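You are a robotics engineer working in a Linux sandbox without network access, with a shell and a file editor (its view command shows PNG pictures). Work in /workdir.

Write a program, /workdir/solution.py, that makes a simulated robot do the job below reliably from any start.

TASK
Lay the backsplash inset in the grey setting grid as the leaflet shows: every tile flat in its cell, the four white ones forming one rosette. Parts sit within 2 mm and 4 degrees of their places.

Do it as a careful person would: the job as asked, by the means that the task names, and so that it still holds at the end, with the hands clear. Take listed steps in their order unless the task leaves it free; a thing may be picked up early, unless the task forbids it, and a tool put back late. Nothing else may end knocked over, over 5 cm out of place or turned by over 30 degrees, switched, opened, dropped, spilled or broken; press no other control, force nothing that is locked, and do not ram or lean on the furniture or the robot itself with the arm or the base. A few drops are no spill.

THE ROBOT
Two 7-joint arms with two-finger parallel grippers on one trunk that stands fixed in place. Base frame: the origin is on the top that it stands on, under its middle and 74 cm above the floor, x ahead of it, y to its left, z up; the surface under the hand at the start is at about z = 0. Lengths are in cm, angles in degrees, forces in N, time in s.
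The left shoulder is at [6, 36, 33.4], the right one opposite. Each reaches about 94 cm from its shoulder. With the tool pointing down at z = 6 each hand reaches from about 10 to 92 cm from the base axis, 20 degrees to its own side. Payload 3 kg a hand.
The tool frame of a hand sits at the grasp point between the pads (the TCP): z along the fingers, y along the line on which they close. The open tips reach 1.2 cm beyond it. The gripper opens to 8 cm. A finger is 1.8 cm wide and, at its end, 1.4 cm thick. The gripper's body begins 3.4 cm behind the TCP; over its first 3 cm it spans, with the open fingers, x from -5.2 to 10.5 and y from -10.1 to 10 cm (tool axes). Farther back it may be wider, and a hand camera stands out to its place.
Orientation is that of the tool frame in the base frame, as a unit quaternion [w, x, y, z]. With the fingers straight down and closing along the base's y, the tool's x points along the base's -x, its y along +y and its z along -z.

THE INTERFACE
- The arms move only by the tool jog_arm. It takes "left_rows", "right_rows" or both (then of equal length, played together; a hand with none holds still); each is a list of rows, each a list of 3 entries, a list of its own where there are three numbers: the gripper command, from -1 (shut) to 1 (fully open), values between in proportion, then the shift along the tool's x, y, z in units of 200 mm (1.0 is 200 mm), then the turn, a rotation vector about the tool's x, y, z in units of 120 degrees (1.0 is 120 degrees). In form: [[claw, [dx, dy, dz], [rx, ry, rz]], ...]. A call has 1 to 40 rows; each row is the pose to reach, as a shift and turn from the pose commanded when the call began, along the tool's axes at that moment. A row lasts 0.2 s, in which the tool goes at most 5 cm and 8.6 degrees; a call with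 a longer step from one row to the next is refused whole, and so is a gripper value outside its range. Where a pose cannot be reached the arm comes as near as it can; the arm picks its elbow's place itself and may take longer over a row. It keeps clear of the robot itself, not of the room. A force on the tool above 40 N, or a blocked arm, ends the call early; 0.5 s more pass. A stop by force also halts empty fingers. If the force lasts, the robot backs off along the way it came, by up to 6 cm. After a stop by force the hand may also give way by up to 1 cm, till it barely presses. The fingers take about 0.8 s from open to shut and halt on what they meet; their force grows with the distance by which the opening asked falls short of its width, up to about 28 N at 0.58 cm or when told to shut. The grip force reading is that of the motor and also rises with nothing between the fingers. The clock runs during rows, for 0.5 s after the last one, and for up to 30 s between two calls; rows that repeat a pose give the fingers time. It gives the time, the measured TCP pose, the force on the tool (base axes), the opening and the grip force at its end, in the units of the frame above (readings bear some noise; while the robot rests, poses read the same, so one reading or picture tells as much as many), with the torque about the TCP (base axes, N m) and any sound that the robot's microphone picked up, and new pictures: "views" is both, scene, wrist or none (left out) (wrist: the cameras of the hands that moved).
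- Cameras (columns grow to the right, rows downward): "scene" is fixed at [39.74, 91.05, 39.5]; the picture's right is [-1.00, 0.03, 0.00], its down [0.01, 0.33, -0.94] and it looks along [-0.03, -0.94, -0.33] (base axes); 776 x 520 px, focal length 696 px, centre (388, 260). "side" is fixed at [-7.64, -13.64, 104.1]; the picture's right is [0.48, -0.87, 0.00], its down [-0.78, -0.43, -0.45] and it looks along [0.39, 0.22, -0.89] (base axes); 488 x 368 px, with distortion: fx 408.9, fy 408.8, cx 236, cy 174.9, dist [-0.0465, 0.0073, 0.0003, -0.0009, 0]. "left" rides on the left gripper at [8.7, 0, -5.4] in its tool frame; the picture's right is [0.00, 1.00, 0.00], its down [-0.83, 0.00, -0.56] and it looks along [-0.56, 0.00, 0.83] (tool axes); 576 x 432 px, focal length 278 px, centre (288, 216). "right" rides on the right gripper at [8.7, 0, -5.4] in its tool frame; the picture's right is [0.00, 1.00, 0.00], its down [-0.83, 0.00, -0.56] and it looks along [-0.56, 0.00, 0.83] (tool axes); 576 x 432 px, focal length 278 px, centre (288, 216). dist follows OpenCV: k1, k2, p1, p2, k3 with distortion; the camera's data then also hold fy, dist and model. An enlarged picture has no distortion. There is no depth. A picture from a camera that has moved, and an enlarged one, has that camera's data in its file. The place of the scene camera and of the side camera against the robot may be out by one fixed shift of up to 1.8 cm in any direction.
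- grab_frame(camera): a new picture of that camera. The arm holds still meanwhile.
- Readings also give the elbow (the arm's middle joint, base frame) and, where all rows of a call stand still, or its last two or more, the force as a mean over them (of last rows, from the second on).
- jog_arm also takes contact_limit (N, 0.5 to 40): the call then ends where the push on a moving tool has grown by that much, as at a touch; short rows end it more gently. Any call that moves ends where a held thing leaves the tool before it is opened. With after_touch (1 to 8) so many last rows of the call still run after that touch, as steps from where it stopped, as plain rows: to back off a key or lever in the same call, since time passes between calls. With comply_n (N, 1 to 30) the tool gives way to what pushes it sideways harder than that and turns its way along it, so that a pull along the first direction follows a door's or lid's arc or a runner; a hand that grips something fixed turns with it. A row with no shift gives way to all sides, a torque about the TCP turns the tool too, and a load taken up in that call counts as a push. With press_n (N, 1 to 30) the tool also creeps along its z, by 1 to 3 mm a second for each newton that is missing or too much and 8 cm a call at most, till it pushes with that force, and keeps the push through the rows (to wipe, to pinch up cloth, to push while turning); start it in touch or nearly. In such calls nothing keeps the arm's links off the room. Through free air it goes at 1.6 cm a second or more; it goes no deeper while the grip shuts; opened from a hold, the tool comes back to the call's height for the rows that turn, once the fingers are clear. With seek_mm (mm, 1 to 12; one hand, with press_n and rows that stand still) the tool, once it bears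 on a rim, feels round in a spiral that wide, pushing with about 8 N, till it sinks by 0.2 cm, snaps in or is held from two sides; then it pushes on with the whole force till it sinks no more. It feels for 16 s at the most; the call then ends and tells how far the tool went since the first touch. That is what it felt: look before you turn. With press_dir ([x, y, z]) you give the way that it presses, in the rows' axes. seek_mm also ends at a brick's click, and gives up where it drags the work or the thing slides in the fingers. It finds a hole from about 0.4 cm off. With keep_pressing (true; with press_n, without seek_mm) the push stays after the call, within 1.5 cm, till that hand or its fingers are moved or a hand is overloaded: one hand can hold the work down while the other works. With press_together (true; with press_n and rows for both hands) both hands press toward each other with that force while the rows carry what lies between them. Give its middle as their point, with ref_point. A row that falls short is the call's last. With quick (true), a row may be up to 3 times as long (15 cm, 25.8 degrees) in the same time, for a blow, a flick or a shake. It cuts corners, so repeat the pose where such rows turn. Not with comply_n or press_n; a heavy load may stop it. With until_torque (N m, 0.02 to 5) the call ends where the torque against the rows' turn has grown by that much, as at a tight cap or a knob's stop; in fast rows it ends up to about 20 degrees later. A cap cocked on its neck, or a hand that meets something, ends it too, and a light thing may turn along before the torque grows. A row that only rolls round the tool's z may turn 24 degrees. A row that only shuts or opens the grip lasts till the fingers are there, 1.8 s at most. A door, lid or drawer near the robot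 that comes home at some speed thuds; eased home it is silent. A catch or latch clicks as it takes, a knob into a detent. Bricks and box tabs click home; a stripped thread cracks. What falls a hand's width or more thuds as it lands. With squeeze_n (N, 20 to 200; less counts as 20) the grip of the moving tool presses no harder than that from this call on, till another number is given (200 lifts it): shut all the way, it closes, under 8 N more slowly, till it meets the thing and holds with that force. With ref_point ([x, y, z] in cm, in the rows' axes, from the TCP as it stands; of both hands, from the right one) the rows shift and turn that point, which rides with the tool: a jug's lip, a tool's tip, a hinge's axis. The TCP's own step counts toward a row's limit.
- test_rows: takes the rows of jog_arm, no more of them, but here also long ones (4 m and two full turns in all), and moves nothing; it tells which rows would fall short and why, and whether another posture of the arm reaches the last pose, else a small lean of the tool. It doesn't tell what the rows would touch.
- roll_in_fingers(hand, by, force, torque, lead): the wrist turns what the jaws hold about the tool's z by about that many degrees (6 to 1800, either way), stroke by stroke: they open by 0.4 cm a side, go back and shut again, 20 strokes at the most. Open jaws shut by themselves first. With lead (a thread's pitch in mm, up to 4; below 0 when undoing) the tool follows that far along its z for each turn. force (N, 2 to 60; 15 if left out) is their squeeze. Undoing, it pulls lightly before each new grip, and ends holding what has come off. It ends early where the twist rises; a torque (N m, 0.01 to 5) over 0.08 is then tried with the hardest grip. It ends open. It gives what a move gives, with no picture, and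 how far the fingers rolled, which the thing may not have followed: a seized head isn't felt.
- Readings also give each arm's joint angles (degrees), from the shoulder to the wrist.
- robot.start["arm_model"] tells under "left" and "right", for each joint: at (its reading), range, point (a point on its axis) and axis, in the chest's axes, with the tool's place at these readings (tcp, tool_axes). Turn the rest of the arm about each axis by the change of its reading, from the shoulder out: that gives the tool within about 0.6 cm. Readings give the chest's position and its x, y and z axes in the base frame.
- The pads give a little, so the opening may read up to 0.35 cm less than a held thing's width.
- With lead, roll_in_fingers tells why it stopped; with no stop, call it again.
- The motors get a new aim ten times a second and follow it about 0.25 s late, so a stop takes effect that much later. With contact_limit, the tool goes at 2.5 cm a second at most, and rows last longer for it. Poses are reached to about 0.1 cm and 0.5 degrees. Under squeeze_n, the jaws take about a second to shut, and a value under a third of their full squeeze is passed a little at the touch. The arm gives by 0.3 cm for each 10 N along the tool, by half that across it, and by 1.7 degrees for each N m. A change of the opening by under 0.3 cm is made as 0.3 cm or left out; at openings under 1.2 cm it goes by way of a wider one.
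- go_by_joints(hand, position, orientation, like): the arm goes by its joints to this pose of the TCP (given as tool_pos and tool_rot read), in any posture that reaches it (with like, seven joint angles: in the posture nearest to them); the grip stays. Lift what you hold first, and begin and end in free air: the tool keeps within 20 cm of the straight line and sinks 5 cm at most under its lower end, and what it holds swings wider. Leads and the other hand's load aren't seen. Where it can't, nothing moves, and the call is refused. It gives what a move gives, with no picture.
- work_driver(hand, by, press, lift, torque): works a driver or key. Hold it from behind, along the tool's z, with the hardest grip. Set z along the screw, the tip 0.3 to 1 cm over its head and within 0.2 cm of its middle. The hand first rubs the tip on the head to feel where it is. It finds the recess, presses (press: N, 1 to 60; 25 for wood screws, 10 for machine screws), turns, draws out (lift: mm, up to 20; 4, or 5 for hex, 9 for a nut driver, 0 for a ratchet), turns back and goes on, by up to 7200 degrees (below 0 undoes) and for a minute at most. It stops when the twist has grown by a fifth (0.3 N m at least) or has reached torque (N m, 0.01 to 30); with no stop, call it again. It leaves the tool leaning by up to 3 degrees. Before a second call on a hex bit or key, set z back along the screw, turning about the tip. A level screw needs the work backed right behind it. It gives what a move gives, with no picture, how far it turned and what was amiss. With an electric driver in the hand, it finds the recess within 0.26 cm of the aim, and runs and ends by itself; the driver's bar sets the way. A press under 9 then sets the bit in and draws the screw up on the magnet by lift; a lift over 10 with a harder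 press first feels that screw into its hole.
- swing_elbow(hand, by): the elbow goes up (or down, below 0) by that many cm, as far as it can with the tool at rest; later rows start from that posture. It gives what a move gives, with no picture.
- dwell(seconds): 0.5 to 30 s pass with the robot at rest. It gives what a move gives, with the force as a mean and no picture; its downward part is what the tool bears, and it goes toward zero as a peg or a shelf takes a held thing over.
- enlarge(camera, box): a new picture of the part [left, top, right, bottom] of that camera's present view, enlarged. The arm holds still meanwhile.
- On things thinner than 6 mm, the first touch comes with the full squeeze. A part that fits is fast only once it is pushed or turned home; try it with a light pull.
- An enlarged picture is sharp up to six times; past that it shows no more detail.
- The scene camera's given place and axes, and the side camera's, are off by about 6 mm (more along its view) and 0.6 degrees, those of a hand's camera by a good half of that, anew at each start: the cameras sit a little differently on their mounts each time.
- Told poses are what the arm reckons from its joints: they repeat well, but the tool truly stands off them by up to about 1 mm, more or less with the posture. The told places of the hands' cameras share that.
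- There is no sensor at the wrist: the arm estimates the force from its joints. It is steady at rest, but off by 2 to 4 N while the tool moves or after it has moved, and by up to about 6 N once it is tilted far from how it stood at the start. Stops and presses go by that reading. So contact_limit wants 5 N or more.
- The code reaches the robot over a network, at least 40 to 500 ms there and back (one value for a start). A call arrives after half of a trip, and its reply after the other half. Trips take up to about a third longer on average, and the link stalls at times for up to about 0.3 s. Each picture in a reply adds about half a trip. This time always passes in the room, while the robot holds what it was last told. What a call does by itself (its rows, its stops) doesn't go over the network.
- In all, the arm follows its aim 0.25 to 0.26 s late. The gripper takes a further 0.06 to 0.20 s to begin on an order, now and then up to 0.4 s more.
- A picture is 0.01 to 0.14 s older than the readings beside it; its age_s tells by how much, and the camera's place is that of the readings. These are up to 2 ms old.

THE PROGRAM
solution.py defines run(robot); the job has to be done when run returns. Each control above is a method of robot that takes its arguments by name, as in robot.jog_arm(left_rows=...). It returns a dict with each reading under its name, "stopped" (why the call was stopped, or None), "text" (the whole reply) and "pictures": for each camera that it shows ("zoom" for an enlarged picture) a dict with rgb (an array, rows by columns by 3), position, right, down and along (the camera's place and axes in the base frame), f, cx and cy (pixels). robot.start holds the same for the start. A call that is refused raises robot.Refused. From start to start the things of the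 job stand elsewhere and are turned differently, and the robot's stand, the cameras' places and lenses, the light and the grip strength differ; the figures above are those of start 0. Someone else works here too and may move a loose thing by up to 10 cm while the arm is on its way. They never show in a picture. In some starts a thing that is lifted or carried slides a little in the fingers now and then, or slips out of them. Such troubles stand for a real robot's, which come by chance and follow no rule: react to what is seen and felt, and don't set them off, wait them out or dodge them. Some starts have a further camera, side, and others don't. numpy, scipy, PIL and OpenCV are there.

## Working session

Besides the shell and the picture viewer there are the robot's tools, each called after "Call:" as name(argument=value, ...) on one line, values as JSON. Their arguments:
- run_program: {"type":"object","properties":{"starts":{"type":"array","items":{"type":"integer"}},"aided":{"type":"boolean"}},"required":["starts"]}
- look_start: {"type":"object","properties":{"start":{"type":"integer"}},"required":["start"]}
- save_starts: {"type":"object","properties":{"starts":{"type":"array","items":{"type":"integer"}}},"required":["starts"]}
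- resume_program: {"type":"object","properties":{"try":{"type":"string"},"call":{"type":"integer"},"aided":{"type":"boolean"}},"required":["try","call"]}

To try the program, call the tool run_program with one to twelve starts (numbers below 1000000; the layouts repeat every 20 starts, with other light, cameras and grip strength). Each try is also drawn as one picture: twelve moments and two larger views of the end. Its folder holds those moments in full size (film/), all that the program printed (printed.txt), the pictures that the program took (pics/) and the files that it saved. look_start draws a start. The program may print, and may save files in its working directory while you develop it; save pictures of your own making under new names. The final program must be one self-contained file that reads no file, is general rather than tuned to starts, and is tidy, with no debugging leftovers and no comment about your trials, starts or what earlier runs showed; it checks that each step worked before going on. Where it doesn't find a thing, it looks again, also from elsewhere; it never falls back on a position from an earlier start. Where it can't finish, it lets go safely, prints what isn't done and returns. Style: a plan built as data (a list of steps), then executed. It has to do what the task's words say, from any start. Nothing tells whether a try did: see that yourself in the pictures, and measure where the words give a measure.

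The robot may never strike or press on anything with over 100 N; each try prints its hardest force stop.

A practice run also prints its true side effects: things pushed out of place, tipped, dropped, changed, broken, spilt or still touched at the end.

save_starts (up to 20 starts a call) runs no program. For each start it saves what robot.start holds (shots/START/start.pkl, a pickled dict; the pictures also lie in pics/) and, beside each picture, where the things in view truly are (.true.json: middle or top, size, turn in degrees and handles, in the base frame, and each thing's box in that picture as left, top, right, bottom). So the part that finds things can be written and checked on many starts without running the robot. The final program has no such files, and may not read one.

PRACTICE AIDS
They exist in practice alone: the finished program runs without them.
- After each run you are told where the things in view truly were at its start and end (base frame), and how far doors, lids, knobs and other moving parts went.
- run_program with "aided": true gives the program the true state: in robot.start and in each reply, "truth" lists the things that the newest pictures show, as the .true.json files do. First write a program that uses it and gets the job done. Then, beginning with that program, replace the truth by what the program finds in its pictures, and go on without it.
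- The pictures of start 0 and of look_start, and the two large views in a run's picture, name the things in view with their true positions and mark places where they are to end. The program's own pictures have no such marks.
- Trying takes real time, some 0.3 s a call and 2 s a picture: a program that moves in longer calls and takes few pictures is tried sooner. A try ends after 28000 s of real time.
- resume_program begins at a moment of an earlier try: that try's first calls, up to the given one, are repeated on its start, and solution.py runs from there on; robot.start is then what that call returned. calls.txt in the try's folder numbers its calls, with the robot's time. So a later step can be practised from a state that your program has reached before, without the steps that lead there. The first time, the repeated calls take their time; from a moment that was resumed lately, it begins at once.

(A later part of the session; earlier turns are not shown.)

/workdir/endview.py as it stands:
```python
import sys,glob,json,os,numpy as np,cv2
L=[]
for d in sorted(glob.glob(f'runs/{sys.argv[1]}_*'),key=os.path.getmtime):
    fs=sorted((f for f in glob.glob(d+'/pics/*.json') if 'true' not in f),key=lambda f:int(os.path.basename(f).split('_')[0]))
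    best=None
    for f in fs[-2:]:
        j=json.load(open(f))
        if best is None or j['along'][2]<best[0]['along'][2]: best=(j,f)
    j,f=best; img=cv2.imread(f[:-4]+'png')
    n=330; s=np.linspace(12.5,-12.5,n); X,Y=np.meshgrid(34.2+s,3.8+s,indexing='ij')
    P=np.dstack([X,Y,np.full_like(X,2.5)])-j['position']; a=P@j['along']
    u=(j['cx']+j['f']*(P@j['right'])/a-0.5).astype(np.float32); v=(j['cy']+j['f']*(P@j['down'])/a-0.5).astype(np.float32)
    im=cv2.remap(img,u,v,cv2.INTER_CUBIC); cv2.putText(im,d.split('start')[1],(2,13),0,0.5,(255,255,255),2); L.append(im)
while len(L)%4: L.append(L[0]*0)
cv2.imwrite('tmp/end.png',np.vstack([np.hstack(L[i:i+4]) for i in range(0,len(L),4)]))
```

Call:
run_program(starts=[100,101,102,103,104,105,106,107,108,109])

```text
start 100: the program ran to its end; ended at 1282 s after 727 calls; force stops 0; side effects: none; picture: runs/038_start100/film.png
truly, at the start (base frame, cm): rosette tile middle [13.5, 12.2, 0.5], turned 34.0 degrees; blue border tile middle [21.6, -12.2, 0.5], turned -1.0 degrees; yellow border tile middle [12.0, -11.2, 0.5], turned 27.0 degrees; red corner tile middle [17.2, 38.7, 0.5], turned -95.0 degrees; green pencil trim middle [42.8, 31.3, 0.8], turned -91.0 degrees; rosette tile middle [10.8, 23.6, 0.5], turned -86.0 degrees; blue border tile middle [24.4, -23.9, 0.5], turned -23.0 degrees; yellow border tile middle [14.8, -26.0, 0.5], turned 19.0 degrees; red corner tile middle [20.9, 23.6, 0.5], turned -77.0 degrees; green pencil trim middle [52.5, 23.7, 0.8], turned -67.0 degrees; rosette tile middle [29.6, 22.3, 0.5], turned 157.0 degrees; blue border tile middle [33.3, -18.1, 0.5], turned -1.0 degrees; yellow border tile middle [29.0, -12.0, 0.5], turned 13.0 degrees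; red corner tile middle [38.4, 30.1, 0.5], turned -67.0 degrees; green pencil trim middle [40.8, -20.5, 0.8], turned -90.0 degrees; rosette tile middle [22.7, 30.6, 0.5], turned -106.0 degrees
truly, at the end (base frame, cm): rosette tile middle [31.6, 6.4, 2.0], turned 180.0 degrees; blue border tile middle [27.7, 6.4, 2.0], turned -90.0 degrees; yellow border tile middle [31.6, 10.3, 2.0], turned -180.0 degrees; red corner tile middle [40.7, -2.8, 2.0], turned 180.0 degrees; green pencil trim middle [33.3, 12.6, 2.3], turned 0.0 degrees; rosette tile middle [36.8, 1.3, 2.0], turned 0.0 degrees; blue border tile middle [31.7, -2.7, 2.0], turned 0.0 degrees; yellow border tile middle [27.7, 1.2, 2.0], turned 90.0 degrees; red corner tile middle [27.7, 10.4, 2.0], turned -90.0 degrees; green pencil trim middle [25.4, 3.0, 2.3], turned -90.0 degrees; rosette tile middle [36.8, 6.4, 2.0], turned 90.0 degrees; blue border tile middle [40.8, 1.3, 2.0], turned 90.0 degrees; yellow border tile middle [40.7, 6.3, 2.0], turned 89.0 degrees; red corner tile middle [27.7, -2.7, 2.0], turned 0.0 degrees; green pencil trim middle [42.9, 4.7, 2.3], turned -90.0 degrees; rosette tile middle [31.6, 1.3, 2.0], turned -90.0 degrees
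While trying to lay yellow 2: the left arm stopped: stopped in row 10 (left hand): the held thing left the tool; the commanded pose is now the measured one.
While trying to lay yellow 2: the left arm stopped: stopped in row 5 (left hand): the held thing left the tool; the commanded pose is now the measured one.
While trying to lay yellow 2: the left arm stopped: stopped in row 22 (left hand): the held thing left the tool; the commanded pose is now the measured one.
While trying to lay yellow 3: the left arm stopped: stopped in row 5 (left hand): the held thing left the tool; the commanded pose is now the measured one.
While trying to lay red 4: the right arm stopped: stopped in row 13 (right hand): the held thing left the tool; the commanded pose is now the measured one.
The inset is laid.

start 101: the program ran to its end; ended at 783 s after 532 calls; force stops 0; side effects: none; picture: runs/038_start101/film.png
truly, at the start (base frame, cm): rosette tile middle [14.5, 10.9, 0.5], turned 26.0 degrees; blue border tile middle [13.7, -3.8, 0.5], turned -30.0 degrees; yellow border tile middle [24.4, -19.3, 0.5], turned -3.0 degrees; red corner tile middle [21.7, 35.7, 0.5], turned -114.0 degrees; green pencil trim middle [43.1, 29.6, 0.8], turned -86.0 degrees; rosette tile middle [21.2, 28.4, 0.5], turned -59.0 degrees; blue border tile middle [16.2, -19.0, 0.5], turned 4.0 degrees; yellow border tile middle [22.3, -27.2, 0.5], turned -13.0 degrees; red corner tile middle [28.0, 38.0, 0.5], turned -90.0 degrees; green pencil trim middle [48.5, 30.0, 0.8], turned -89.0 degrees; rosette tile middle [32.8, 20.5, 0.5], turned 179.0 degrees; blue border tile middle [21.0, -12.6, 0.5], turned -6.0 degrees; yellow border tile middle [30.3, -14.4, 0.5], turned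 18.0 degrees; red corner tile middle [32.0, 38.2, 0.5], turned -95.0 degrees; green pencil trim middle [40.6, -19.8, 0.8], turned -78.0 degrees; rosette tile middle [31.6, 29.5, 0.5], turned -93.0 degrees
truly, at the end (base frame, cm): rosette tile middle [31.6, 6.4, 2.0], turned 180.0 degrees; blue border tile middle [31.6, -2.8, 2.0], turned 0.0 degrees; yellow border tile middle [31.7, 10.3, 2.0], turned 0.0 degrees; red corner tile middle [40.7, -2.7, 2.0], turned -180.0 degrees; green pencil trim middle [25.5, 3.0, 2.3], turned -90.0 degrees; rosette tile middle [31.6, 1.3, 2.0], turned -90.0 degrees; blue border tile middle [27.6, 6.3, 2.0], turned -90.0 degrees; yellow border tile middle [36.8, -2.7, 2.0], turned 0.0 degrees; red corner tile middle [27.7, 10.4, 2.0], turned 180.0 degrees; green pencil trim middle [35.1, -5.0, 2.3], turned -180.0 degrees; rosette tile middle [36.7, 1.3, 2.0], turned 0.0 degrees; blue border tile middle [40.7, 1.2, 2.0], turned -90.0 degrees; yellow border tile middle [40.8, 6.4, 2.0], turned 90.0 degrees; red corner tile middle [27.7, -2.7, 2.0], turned -90.0 degrees; green pencil trim middle [33.3, 12.6, 2.3], turned 0.0 degrees; rosette tile middle [36.8, 6.4, 2.0], turned 89.0 degrees
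The inset is laid.

start 102: the program ran to its end; ended at 938 s after 555 calls; force stops 0; side effects: none; picture: runs/038_start102/film.png
truly, at the start (base frame, cm): rosette tile middle [15.9, 10.6, 0.5], turned -27.0 degrees; blue border tile middle [17.9, -7.3, 0.5], turned 8.0 degrees; yellow border tile middle [22.1, -17.7, 0.5], turned -5.0 degrees; red corner tile middle [16.7, 35.8, 0.5], turned -106.0 degrees; green pencil trim middle [42.6, 28.3, 0.8], turned -91.0 degrees; rosette tile middle [22.7, 21.3, 0.5], turned -65.0 degrees; blue border tile middle [14.5, -20.1, 0.5], turned 35.0 degrees; yellow border tile middle [20.1, -31.6, 0.5], turned -36.0 degrees; red corner tile middle [23.8, 32.5, 0.5], turned -67.0 degrees; green pencil trim middle [54.7, 27.4, 0.8], turned -112.0 degrees; rosette tile middle [31.9, 21.6, 0.5], turned 173.0 degrees; blue border tile middle [33.6, -18.9, 0.5], turned 10.0 degrees; yellow border tile middle [31.8, -13.0, 0.5], turned 20.0 degrees; red corner tile middle [28.3, 32.0, 0.5], turned -80.0 degrees; green pencil trim middle [40.4, -20.2, 0.8], turned -84.0 degrees; rosette tile middle [35.5, 30.6, 0.5], turned -97.0 degrees
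truly, at the end (base frame, cm): rosette tile middle [36.7, 1.2, 2.0], turned 0.0 degrees; blue border tile middle [27.7, 6.4, 2.0], turned -90.0 degrees; yellow border tile middle [27.7, 1.2, 2.0], turned 89.0 degrees; red corner tile middle [40.7, -2.7, 2.0], turned -90.0 degrees; green pencil trim middle [43.0, 4.7, 2.3], turned -90.0 degrees; rosette tile middle [31.6, 6.4, 2.0], turned 180.0 degrees; blue border tile middle [31.7, -2.7, 2.0], turned 0.0 degrees; yellow border tile middle [36.8, -2.7, 2.0], turned 0.0 degrees; red corner tile middle [27.7, -2.7, 2.0], turned 180.0 degrees; green pencil trim middle [25.5, 2.9, 2.3], turned -90.0 degrees; rosette tile middle [36.8, 6.3, 2.0], turned 90.0 degrees; blue border tile middle [40.7, 1.2, 2.0], turned 90.0 degrees; yellow border tile middle [40.7, 6.4, 2.0], turned 90.0 degrees; red corner tile middle [27.7, 10.3, 2.0], turned 180.0 degrees; green pencil trim middle [33.4, 12.6, 2.3], turned 0.0 degrees; rosette tile middle [31.6, 1.2, 2.0], turned -90.0 degrees
The inset is laid.

start 103: the program ran to its end; ended at 861 s after 545 calls; force stops 1, the hardest at 40 N; side effects: none; picture: runs/038_start103/film.png
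truly, at the start (base frame, cm): rosette tile middle [16.3, 10.6, 0.5], turned 28.0 degrees; blue border tile middle [18.0, -9.0, 0.5], turned -2.0 degrees; yellow border tile middle [19.9, -14.1, 0.5], turned -15.0 degrees; red corner tile middle [21.4, 36.8, 0.5], turned -67.0 degrees; green pencil trim middle [43.5, 27.7, 0.8], turned -83.0 degrees; rosette tile middle [23.7, 24.2, 0.5], turned -85.0 degrees; blue border tile middle [25.3, -23.6, 0.5], turned -14.0 degrees; yellow border tile middle [35.2, -36.0, 0.5], turned 2.0 degrees; red corner tile middle [29.8, 35.1, 0.5], turned -88.0 degrees; green pencil trim middle [49.0, 30.0, 0.8], turned -96.0 degrees; rosette tile middle [32.0, 22.2, 0.5], turned -173.0 degrees; blue border tile middle [32.9, -18.4, 0.5], turned -1.0 degrees; yellow border tile middle [32.1, -12.0, 0.5], turned 18.0 degrees; red corner tile middle [24.4, 29.9, 0.5], turned -69.0 degrees; green pencil trim middle [40.5, -21.7, 0.8], turned -85.0 degrees; rosette tile middle [35.3, 30.1, 0.5], turned -95.0 degrees
truly, at the end (base frame, cm): rosette tile middle [31.6, 6.4, 2.0], turned -180.0 degrees; blue border tile middle [27.6, 6.4, 2.0], turned -90.0 degrees; yellow border tile middle [31.6, 10.3, 2.0], turned 0.0 degrees; red corner tile middle [40.8, -2.7, 2.0], turned -90.0 degrees; green pencil trim middle [43.0, 4.7, 2.3], turned -90.0 degrees; rosette tile middle [31.6, 1.2, 2.0], turned -90.0 degrees; blue border tile middle [31.6, -2.8, 2.0], turned 0.0 degrees; yellow border tile middle [36.8, -2.7, 2.0], turned -1.0 degrees; red corner tile middle [27.6, -2.7, 2.0], turned -90.0 degrees; green pencil trim middle [25.4, 2.9, 2.3], turned -90.0 degrees; rosette tile middle [36.7, 6.3, 2.0], turned 90.0 degrees; blue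 border tile middle [40.7, 1.3, 2.0], turned 90.0 degrees; yellow border tile middle [27.7, 1.3, 2.0], turned -90.0 degrees; red corner tile middle [27.7, 10.4, 2.0], turned -179.0 degrees; green pencil trim middle [33.3, 12.6, 2.3], turned 0.0 degrees; rosette tile middle [36.8, 1.2, 2.0], turned 0.0 degrees
The inset is laid.

start 104: the program ran to its end; ended at 919 s after 676 calls; force stops 0; side effects: none; picture: runs/038_start104/film.png
truly, at the start (base frame, cm): rosette tile middle [13.4, 14.6, 0.5], turned -25.0 degrees; blue border tile middle [23.5, -10.8, 0.5], turned -11.0 degrees; yellow border tile middle [14.7, -11.4, 0.5], turned 21.0 degrees; red corner tile middle [17.9, 35.6, 0.5], turned -80.0 degrees; green pencil trim middle [44.4, 31.5, 0.8], turned -89.0 degrees; rosette tile middle [21.0, 26.4, 0.5], turned -82.0 degrees; blue border tile middle [20.7, -22.9, 0.5], turned 13.0 degrees; yellow border tile middle [10.8, -23.8, 0.5], turned 26.0 degrees; red corner tile middle [39.9, 31.4, 0.5], turned -103.0 degrees; green pencil trim middle [54.2, 28.8, 0.8], turned -114.0 degrees; rosette tile middle [31.6, 21.3, 0.5], turned -166.0 degrees; blue border tile middle [22.7, -16.9, 0.5], turned 16.0 degrees; yellow border tile middle [32.6, -11.4, 0.5], turned 3.0 degrees; red corner tile middle [27.6, 37.0, 0.5], turned -92.0 degrees; green pencil trim middle [41.8, -21.0, 0.8], turned -85.0 degrees; rosette tile middle [29.9, 30.7, 0.5], turned -77.0 degrees
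truly, at the end (base frame, cm): rosette tile middle [31.6, 6.4, 2.0], turned 180.0 degrees; blue border tile middle [40.8, 1.3, 2.0], turned 90.0 degrees; yellow border tile middle [40.7, 6.4, 2.0], turned 90.0 degrees; red corner tile middle [40.7, -2.7, 2.0], turned -90.0 degrees; green pencil trim middle [33.3, 12.6, 2.3], turned 0.0 degrees; rosette tile middle [36.8, 1.2, 2.0], turned 0.0 degrees; blue border tile middle [27.6, 6.4, 2.0], turned 90.0 degrees; yellow border tile middle [36.8, -2.8, 2.0], turned 0.0 degrees; red corner tile middle [40.7, 10.3, 2.0], turned 180.0 degrees; green pencil trim middle [25.4, 2.9, 2.3], turned -90.0 degrees; rosette tile middle [36.8, 6.4, 2.0], turned 90.0 degrees; blue border tile middle [36.7, 10.3, 2.0], turned 0.0 degrees; yellow border tile middle [27.7, 1.2, 2.0], turned -90.0 degrees; red corner tile middle [27.7, -2.7, 2.0], turned -90.0 degrees; green pencil trim middle [43.0, 4.7, 2.3], turned -90.0 degrees; rosette tile middle [31.6, 1.2, 2.0], turned -90.0 degrees
While trying to lay rosette 2: the right arm stopped: stopped in row 10 (right hand): the held thing left the tool; the commanded pose is now the measured one.
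While trying to lay yellow 2: the left arm stopped: stopped in row 4 (left hand): the held thing left the tool; the commanded pose is now the measured one.
While trying to lay trim 4: the left arm stopped: stopped in row 8 (left hand): the held thing left the tool; the commanded pose is now the measured one.
The inset is laid.

start 105: the program ran to its end; ended at 935 s after 630 calls; force stops 0; side effects: none; picture: runs/038_start105/film.png
truly, at the start (base frame, cm): rosette tile middle [16.5, 21.6, 0.5], turned 22.0 degrees; blue border tile middle [20.7, -12.3, 0.5], turned -19.0 degrees; yellow border tile middle [22.6, -19.4, 0.5], turned -7.0 degrees; red corner tile middle [18.6, 35.5, 0.5], turned -96.0 degrees; green pencil trim middle [42.9, 27.8, 0.8], turned -95.0 degrees; rosette tile middle [22.9, 29.2, 0.5], turned -106.0 degrees; blue border tile middle [15.6, -24.0, 0.5], turned 12.0 degrees; yellow border tile middle [20.3, -31.7, 0.5], turned 31.0 degrees; red corner tile middle [27.3, 35.2, 0.5], turned -101.0 degrees; green pencil trim middle [48.0, 28.8, 0.8], turned -90.0 degrees; rosette tile middle [32.5, 22.1, 0.5], turned 166.0 degrees; blue border tile middle [32.0, -17.4, 0.5], turned -3.0 degrees; yellow border tile middle [32.5, -12.6, 0.5], turned -5.0 degrees; red corner tile middle [32.5, 35.9, 0.5], turned -90.0 degrees; green pencil trim middle [39.4, -19.8, 0.8], turned -84.0 degrees; rosette tile middle [30.8, 29.8, 0.5], turned -90.0 degrees
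truly, at the end (base frame, cm): rosette tile middle [36.8, 6.4, 2.0], turned 90.0 degrees; blue border tile middle [36.8, 10.3, 2.0], turned 0.0 degrees; yellow border tile middle [40.7, 6.3, 2.0], turned 90.0 degrees; red corner tile middle [40.8, -2.8, 2.0], turned -180.0 degrees; green pencil trim middle [25.4, 2.9, 2.3], turned -90.0 degrees; rosette tile middle [36.8, 1.3, 2.0], turned 0.0 degrees; blue border tile middle [31.6, -2.7, 2.0], turned 0.0 degrees; yellow border tile middle [36.7, -2.7, 2.0], turned 0.0 degrees; red corner tile middle [27.7, 10.3, 2.0], turned -179.0 degrees; green pencil trim middle [35.1, -5.0, 2.3], turned -180.0 degrees; rosette tile middle [31.7, 6.4, 2.0], turned -180.0 degrees; blue border tile middle [40.7, 1.2, 2.0], turned 90.0 degrees; yellow border tile middle [31.6, 10.3, 2.0], turned 0.0 degrees; red corner tile middle [27.7, -2.7, 2.0], turned -90.0 degrees; green pencil trim middle [43.0, 4.7, 2.3], turned -90.0 degrees; rosette tile middle [31.6, 1.2, 2.0], turned -90.0 degrees
While trying to lay blue 4: the blue part is not where it was seen.
The inset is laid.

start 106: the program ran to its end; ended at 875 s after 619 calls; force stops 0; side effects: none; picture: runs/038_start106/film.png
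truly, at the start (base frame, cm): rosette tile middle [16.9, 19.3, 0.5], turned 6.0 degrees; blue border tile middle [19.7, -11.0, 0.5], turned 32.0 degrees; yellow border tile middle [17.1, -19.5, 0.5], turned 8.0 degrees; red corner tile middle [19.8, 37.2, 0.5], turned -97.0 degrees; green pencil trim middle [43.6, 26.3, 0.8], turned -83.0 degrees; rosette tile middle [17.6, 30.5, 0.5], turned -73.0 degrees; blue border tile middle [9.9, -16.8, 0.5], turned -23.0 degrees; yellow border tile middle [18.0, -29.8, 0.5], turned -21.0 degrees; red corner tile middle [28.1, 36.6, 0.5], turned -88.0 degrees; green pencil trim middle [48.5, 25.2, 0.8], turned -90.0 degrees; rosette tile middle [25.8, 21.9, 0.5], turned -164.0 degrees; blue border tile middle [30.6, -17.4, 0.5], turned -14.0 degrees; yellow border tile middle [27.2, -12.5, 0.5], turned -1.0 degrees; red corner tile middle [36.1, 38.3, 0.5], turned -71.0 degrees; green pencil trim middle [39.5, -19.5, 0.8], turned -98.0 degrees; rosette tile middle [31.0, 30.8, 0.5], turned -105.0 degrees
truly, at the end (base frame, cm): rosette tile middle [31.6, 1.2, 2.0], turned -90.0 degrees; blue border tile middle [31.6, -2.7, 2.0], turned 0.0 degrees; yellow border tile middle [40.7, 6.4, 2.0], turned 90.0 degrees; red corner tile middle [40.7, -2.7, 2.0], turned -180.0 degrees; green pencil trim middle [43.0, 4.7, 2.3], turned -90.0 degrees; rosette tile middle [36.8, 1.2, 2.0], turned 0.0 degrees; blue border tile middle [36.8, 10.4, 2.0], turned 0.0 degrees; yellow border tile middle [36.8, -2.7, 2.0], turned -1.0 degrees; red corner tile middle [27.6, 10.3, 2.0], turned -89.0 degrees; green pencil trim middle [35.1, -5.0, 2.3], turned 0.0 degrees; rosette tile middle [36.8, 6.4, 2.0], turned 90.0 degrees; blue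 border tile middle [40.7, 1.3, 2.0], turned 90.0 degrees; yellow border tile middle [31.6, 10.3, 2.0], turned 0.0 degrees; red corner tile middle [27.6, -2.7, 2.0], turned 90.0 degrees; green pencil trim middle [33.3, 12.6, 2.3], turned 0.0 degrees; rosette tile middle [31.6, 6.4, 2.0], turned 180.0 degrees
While trying to lay trim 3: the trim part does not lie flat in its cell.
The inset is laid.

start 107: the program ran to its end; ended at 788 s after 550 calls; force stops 0; side effects: none; picture: runs/038_start107/film.png
truly, at the start (base frame, cm): rosette tile middle [19.7, 19.6, 0.5], turned 9.0 degrees; blue border tile middle [17.9, -9.5, 0.5], turned 27.0 degrees; yellow border tile middle [25.6, -14.0, 0.5], turned -8.0 degrees; red corner tile middle [17.6, 36.6, 0.5], turned -63.0 degrees; green pencil trim middle [43.4, 28.5, 0.8], turned -90.0 degrees; rosette tile middle [21.1, 28.9, 0.5], turned -75.0 degrees; blue border tile middle [23.0, -21.2, 0.5], turned 21.0 degrees; yellow border tile middle [37.0, -35.0, 0.5], turned 8.0 degrees; red corner tile middle [22.1, 37.4, 0.5], turned -91.0 degrees; green pencil trim middle [48.0, 28.8, 0.8], turned -90.0 degrees; rosette tile middle [30.4, 22.0, 0.5], turned -166.0 degrees; blue border tile middle [34.5, -17.7, 0.5], turned -21.0 degrees; yellow border tile middle [34.3, -13.0, 0.5], turned 1.0 degrees; red corner tile middle [27.5, 33.8, 0.5], turned -90.0 degrees; green pencil trim middle [41.4, -22.4, 0.8], turned -88.0 degrees; rosette tile middle [37.3, 30.0, 0.5], turned -113.0 degrees
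truly, at the end (base frame, cm): rosette tile middle [31.6, 1.3, 2.0], turned -90.0 degrees; blue border tile middle [31.6, -2.7, 2.0], turned 0.0 degrees; yellow border tile middle [31.6, 10.4, 2.0], turned 0.0 degrees; red corner tile middle [40.7, -2.7, 2.0], turned -90.0 degrees; green pencil trim middle [25.4, 3.0, 2.3], turned -90.0 degrees; rosette tile middle [36.7, 1.2, 2.0], turned -1.0 degrees; blue border tile middle [27.6, 6.3, 2.0], turned -90.0 degrees; yellow border tile middle [36.8, -2.7, 2.0], turned 0.0 degrees; red corner tile middle [27.6, -2.7, 2.0], turned -180.0 degrees; green pencil trim middle [35.1, -4.9, 2.3], turned 0.0 degrees; rosette tile middle [36.7, 6.3, 2.0], turned 90.0 degrees; blue border tile middle [40.7, 1.3, 2.0], turned 90.0 degrees; yellow border tile middle [27.7, 1.3, 2.0], turned 91.0 degrees; red corner tile middle [27.7, 10.3, 2.0], turned -90.0 degrees; green pencil trim middle [33.4, 12.6, 2.3], turned 0.0 degrees; rosette tile middle [31.6, 6.4, 2.0], turned -180.0 degrees
While trying to lay rosette 1: the rosette part is not where it was seen.
The inset is laid.

start 108: the program ran to its end; ended at 821 s after 611 calls; force stops 0; side effects: none; picture: runs/038_start108/film.png
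truly, at the start (base frame, cm): rosette tile middle [18.3, 22.1, 0.5], turned 33.0 degrees; blue border tile middle [14.2, 0.3, 0.5], turned 37.0 degrees; yellow border tile middle [13.8, -11.7, 0.5], turned -31.0 degrees; red corner tile middle [21.8, 37.3, 0.5], turned -105.0 degrees; green pencil trim middle [43.4, 29.5, 0.8], turned -92.0 degrees; rosette tile middle [17.1, 30.4, 0.5], turned -91.0 degrees; blue border tile middle [21.7, -23.9, 0.5], turned 16.0 degrees; yellow border tile middle [10.0, -17.6, 0.5], turned 0.0 degrees; red corner tile middle [36.1, 30.5, 0.5], turned -82.0 degrees; green pencil trim middle [47.6, 28.4, 0.8], turned -90.0 degrees; rosette tile middle [30.2, 21.2, 0.5], turned 169.0 degrees; blue border tile middle [32.4, -18.3, 0.5], turned 0.0 degrees; yellow border tile middle [32.7, -13.3, 0.5], turned -6.0 degrees; red corner tile middle [30.8, 37.2, 0.5], turned -60.0 degrees; green pencil trim middle [40.6, -20.9, 0.8], turned -103.0 degrees; rosette tile middle [26.4, 30.2, 0.5], turned -86.0 degrees
truly, at the end (base frame, cm): rosette tile middle [31.6, 1.2, 2.0], turned -90.0 degrees; blue border tile middle [31.6, -2.7, 2.0], turned 0.0 degrees; yellow border tile middle [36.8, -2.7, 2.0], turned 1.0 degrees; red corner tile middle [40.7, -2.7, 2.0], turned -180.0 degrees; green pencil trim middle [25.4, 2.9, 2.3], turned -90.0 degrees; rosette tile middle [36.8, 1.3, 2.0], turned 0.0 degrees; blue border tile middle [27.7, 6.4, 2.0], turned 90.0 degrees; yellow border tile middle [27.7, 1.2, 2.0], turned -90.0 degrees; red corner tile middle [27.7, 10.4, 2.0], turned -89.0 degrees; green pencil trim middle [35.1, -5.0, 2.3], turned -180.0 degrees; rosette tile middle [36.7, 6.4, 2.0], turned 90.0 degrees; blue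 border tile middle [40.7, 1.3, 2.0], turned 90.0 degrees; yellow border tile middle [31.6, 10.3, 2.0], turned 0.0 degrees; red corner tile middle [27.7, -2.7, 2.0], turned -89.0 degrees; green pencil trim middle [42.9, 4.7, 2.3], turned -90.0 degrees; rosette tile middle [31.6, 6.4, 2.0], turned 180.0 degrees
While trying to lay rosette 4: the right arm stopped: stopped in row 14 (right hand): the held thing left the tool; the commanded pose is now the measured one.
While trying to lay trim 1: the right arm stopped: stopped in row 2 (right hand): the held thing left the tool; the commanded pose is now the measured one.
The inset is laid.

start 109: the program ran to its end; ended at 794 s after 599 calls; force stops 0; side effects: none; picture: runs/038_start109/film.png
truly, at the start (base frame, cm): rosette tile middle [16.3, 19.9, 0.5], turned -10.0 degrees; blue border tile middle [15.6, -4.9, 0.5], turned 4.0 degrees; yellow border tile middle [17.9, -15.8, 0.5], turned 32.0 degrees; red corner tile middle [16.8, 37.0, 0.5], turned -67.0 degrees; green pencil trim middle [43.9, 30.5, 0.8], turned -92.0 degrees; rosette tile middle [22.7, 30.1, 0.5], turned -67.0 degrees; blue border tile middle [13.2, -23.1, 0.5], turned 0.0 degrees; yellow border tile middle [24.5, -31.9, 0.5], turned 20.0 degrees; red corner tile middle [26.9, 37.5, 0.5], turned -90.0 degrees; green pencil trim middle [47.9, 26.5, 0.8], turned -93.0 degrees; rosette tile middle [27.2, 21.3, 0.5], turned 170.0 degrees; blue border tile middle [28.2, -19.8, 0.5], turned 1.0 degrees; yellow border tile middle [27.3, -11.9, 0.5], turned -4.0 degrees; red corner tile middle [22.4, 36.4, 0.5], turned -64.0 degrees; green pencil trim middle [41.9, -19.1, 0.8], turned -93.0 degrees; rosette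 tile middle [32.6, 30.8, 0.5], turned -90.0 degrees
truly, at the end (base frame, cm): rosette tile middle [31.6, 1.2, 2.0], turned -90.0 degrees; blue border tile middle [27.7, 6.4, 2.0], turned 90.0 degrees; yellow border tile middle [40.7, 6.4, 2.0], turned 90.0 degrees; red corner tile middle [40.7, -2.8, 2.0], turned -90.0 degrees; green pencil trim middle [25.4, 2.9, 2.3], turned -90.0 degrees; rosette tile middle [36.8, 1.3, 2.0], turned 0.0 degrees; blue border tile middle [31.7, -2.7, 2.0], turned 0.0 degrees; yellow border tile middle [27.7, 1.2, 2.0], turned 90.0 degrees; red corner tile middle [27.7, 10.4, 2.0], turned -180.0 degrees; green pencil trim middle [33.3, 12.6, 2.3], turned 0.0 degrees; rosette tile middle [36.7, 6.3, 2.0], turned 90.0 degrees; blue border tile middle [36.8, 10.3, 2.0], turned 0.0 degrees; yellow border tile middle [31.6, 10.4, 2.0], turned 0.0 degrees; red corner tile middle [27.6, -2.7, 2.0], turned -180.0 degrees; green pencil trim middle [43.0, 4.7, 2.3], turned -90.0 degrees; rosette tile middle [31.6, 6.4, 2.0], turned 180.0 degrees
While trying to lay yellow 2: the yellow part is not where it was seen.
The inset is laid.
```

```bash
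cd /workdir && md5sum solution.py && wc -l solution.py && python3 endview.py 038 && ls -la tmp/end.png
```

```text
c4c523f3482705c36e3d4be9331a586a  solution.py
1753 solution.py
-rw-r--r-- 1 agent agent 1826591 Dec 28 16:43 tmp/end.png
```

View /workdir/tmp/end.png

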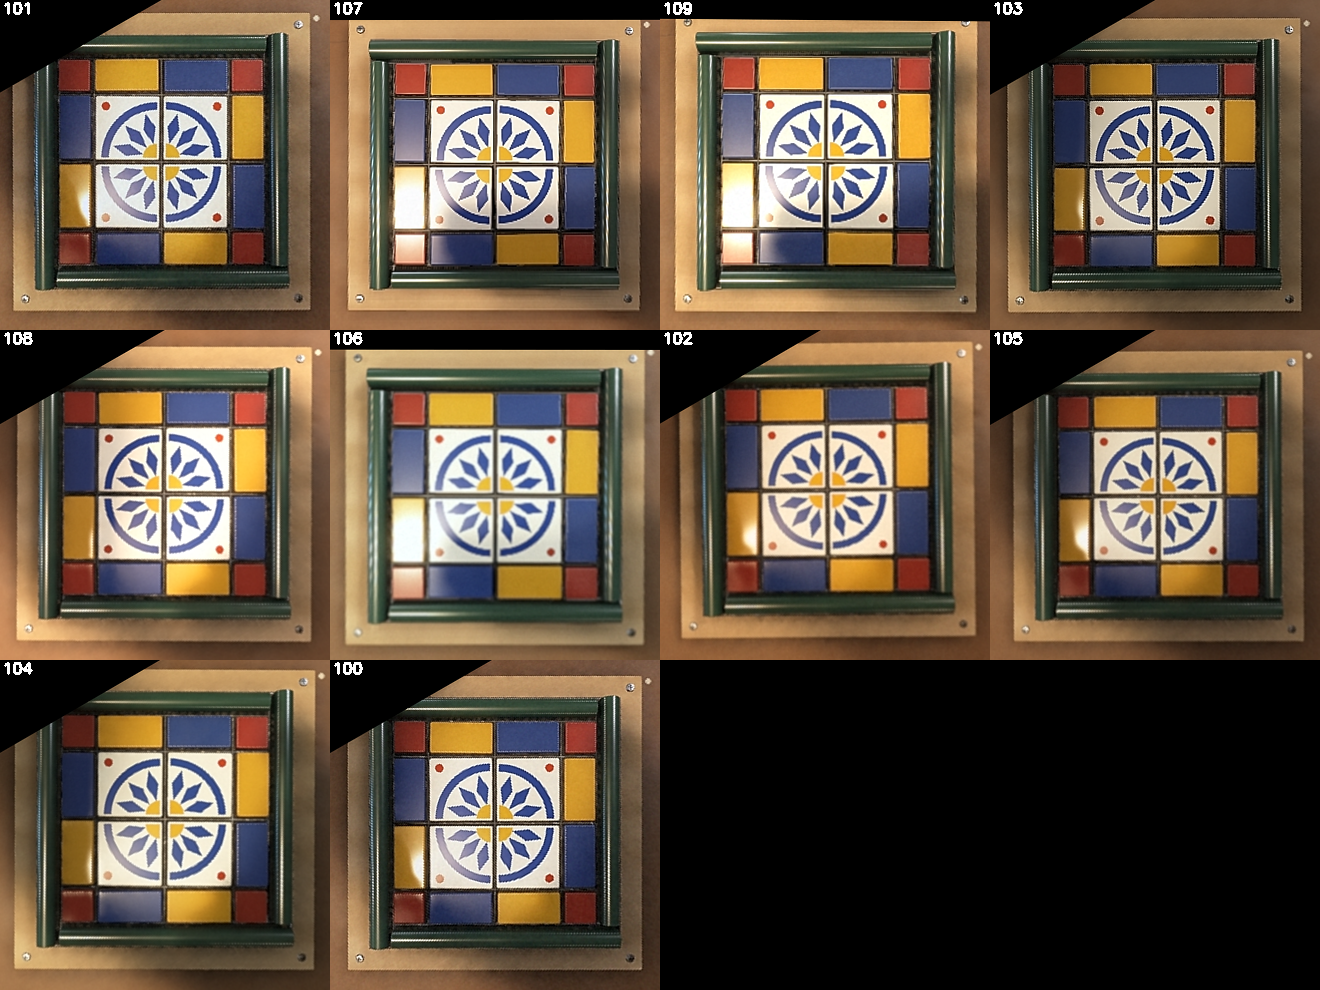

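```bash
cd /workdir && cat endview.py; ls; ls -d */ | head -30
```

```text
import sys,glob,json,os,numpy as np,cv2
L=[]
for d in sorted(glob.glob(f'runs/{sys.argv[1]}_*'),key=os.path.getmtime):
    fs=sorted((f for f in glob.glob(d+'/pics/*.json') if 'true' not in f),key=lambda f:int(os.path.basename(f).split('_')[0]))
    best=None
    for f in fs[-2:]:
        j=json.load(open(f))
        if best is None or j['along'][2]<best[0]['along'][2]: best=(j,f)
    j,f=best; img=cv2.imread(f[:-4]+'png')
    n=330; s=np.linspace(12.5,-12.5,n); X,Y=np.meshgrid(34.2+s,3.8+s,indexing='ij')
    P=np.dstack([X,Y,np.full_like(X,2.5)])-j['position']; a=P@j['along']
    u=(j['cx']+j['f']*(P@j['right'])/a-0.5).astype(np.float32); v=(j['cy']+j['f']*(P@j['down'])/a-0.5).astype(np.float32)
    im=cv2.remap(img,u,v,cv2.INTER_CUBIC); cv2.putText(im,d.split('start')[1],(2,13),0,0.5,(255,255,255),2); L.append(im)
while len(L)%4: L.append(L[0]*0)
cv2.imwrite('tmp/end.png',np.vstack([np.hstack(L[i:i+4]) for i in range(0,len(L),4)]))
an.py
build.sh
calib_an.py
calib_an2.py
data
dev.py
drop.py
endview.py
exp1.py
exp2.py
exp3.py
exp4.py
exp5.py
exp6.py
exp7.py
exp8.py
fk.py
hooks.py
lg.sh
lib0.py
mkstate.py
mont.py
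pics
runs
shots
solution.py
src
start0
t_aim.py
t_along.py
t_cal.py
t_cal2.py
t_chk.py
t_col.py
t_det.py
t_draw.py
t_end.py
t_foot.py
t_gap.py
t_hard.py
t_hold.py
t_j.py
t_leaf.py
t_leafpat.py
t_plan.py
t_seat.py
t_sight.py
t_slide.py
t_stray.py
t_top.py
t_v.py
tmp
data/
pics/
runs/
shots/
src/
start0/
tmp/
```

```bash
cd /workdir && d=$(ls -d runs/038_*start103*); ls $d; grep -n -i "force\|stop" $d/calls.txt | head -30; cat $d/printed.txt | head -60
```

```text
calls.txt
film
film.png
pics
printed.txt
solution.py
The inset is laid.
```

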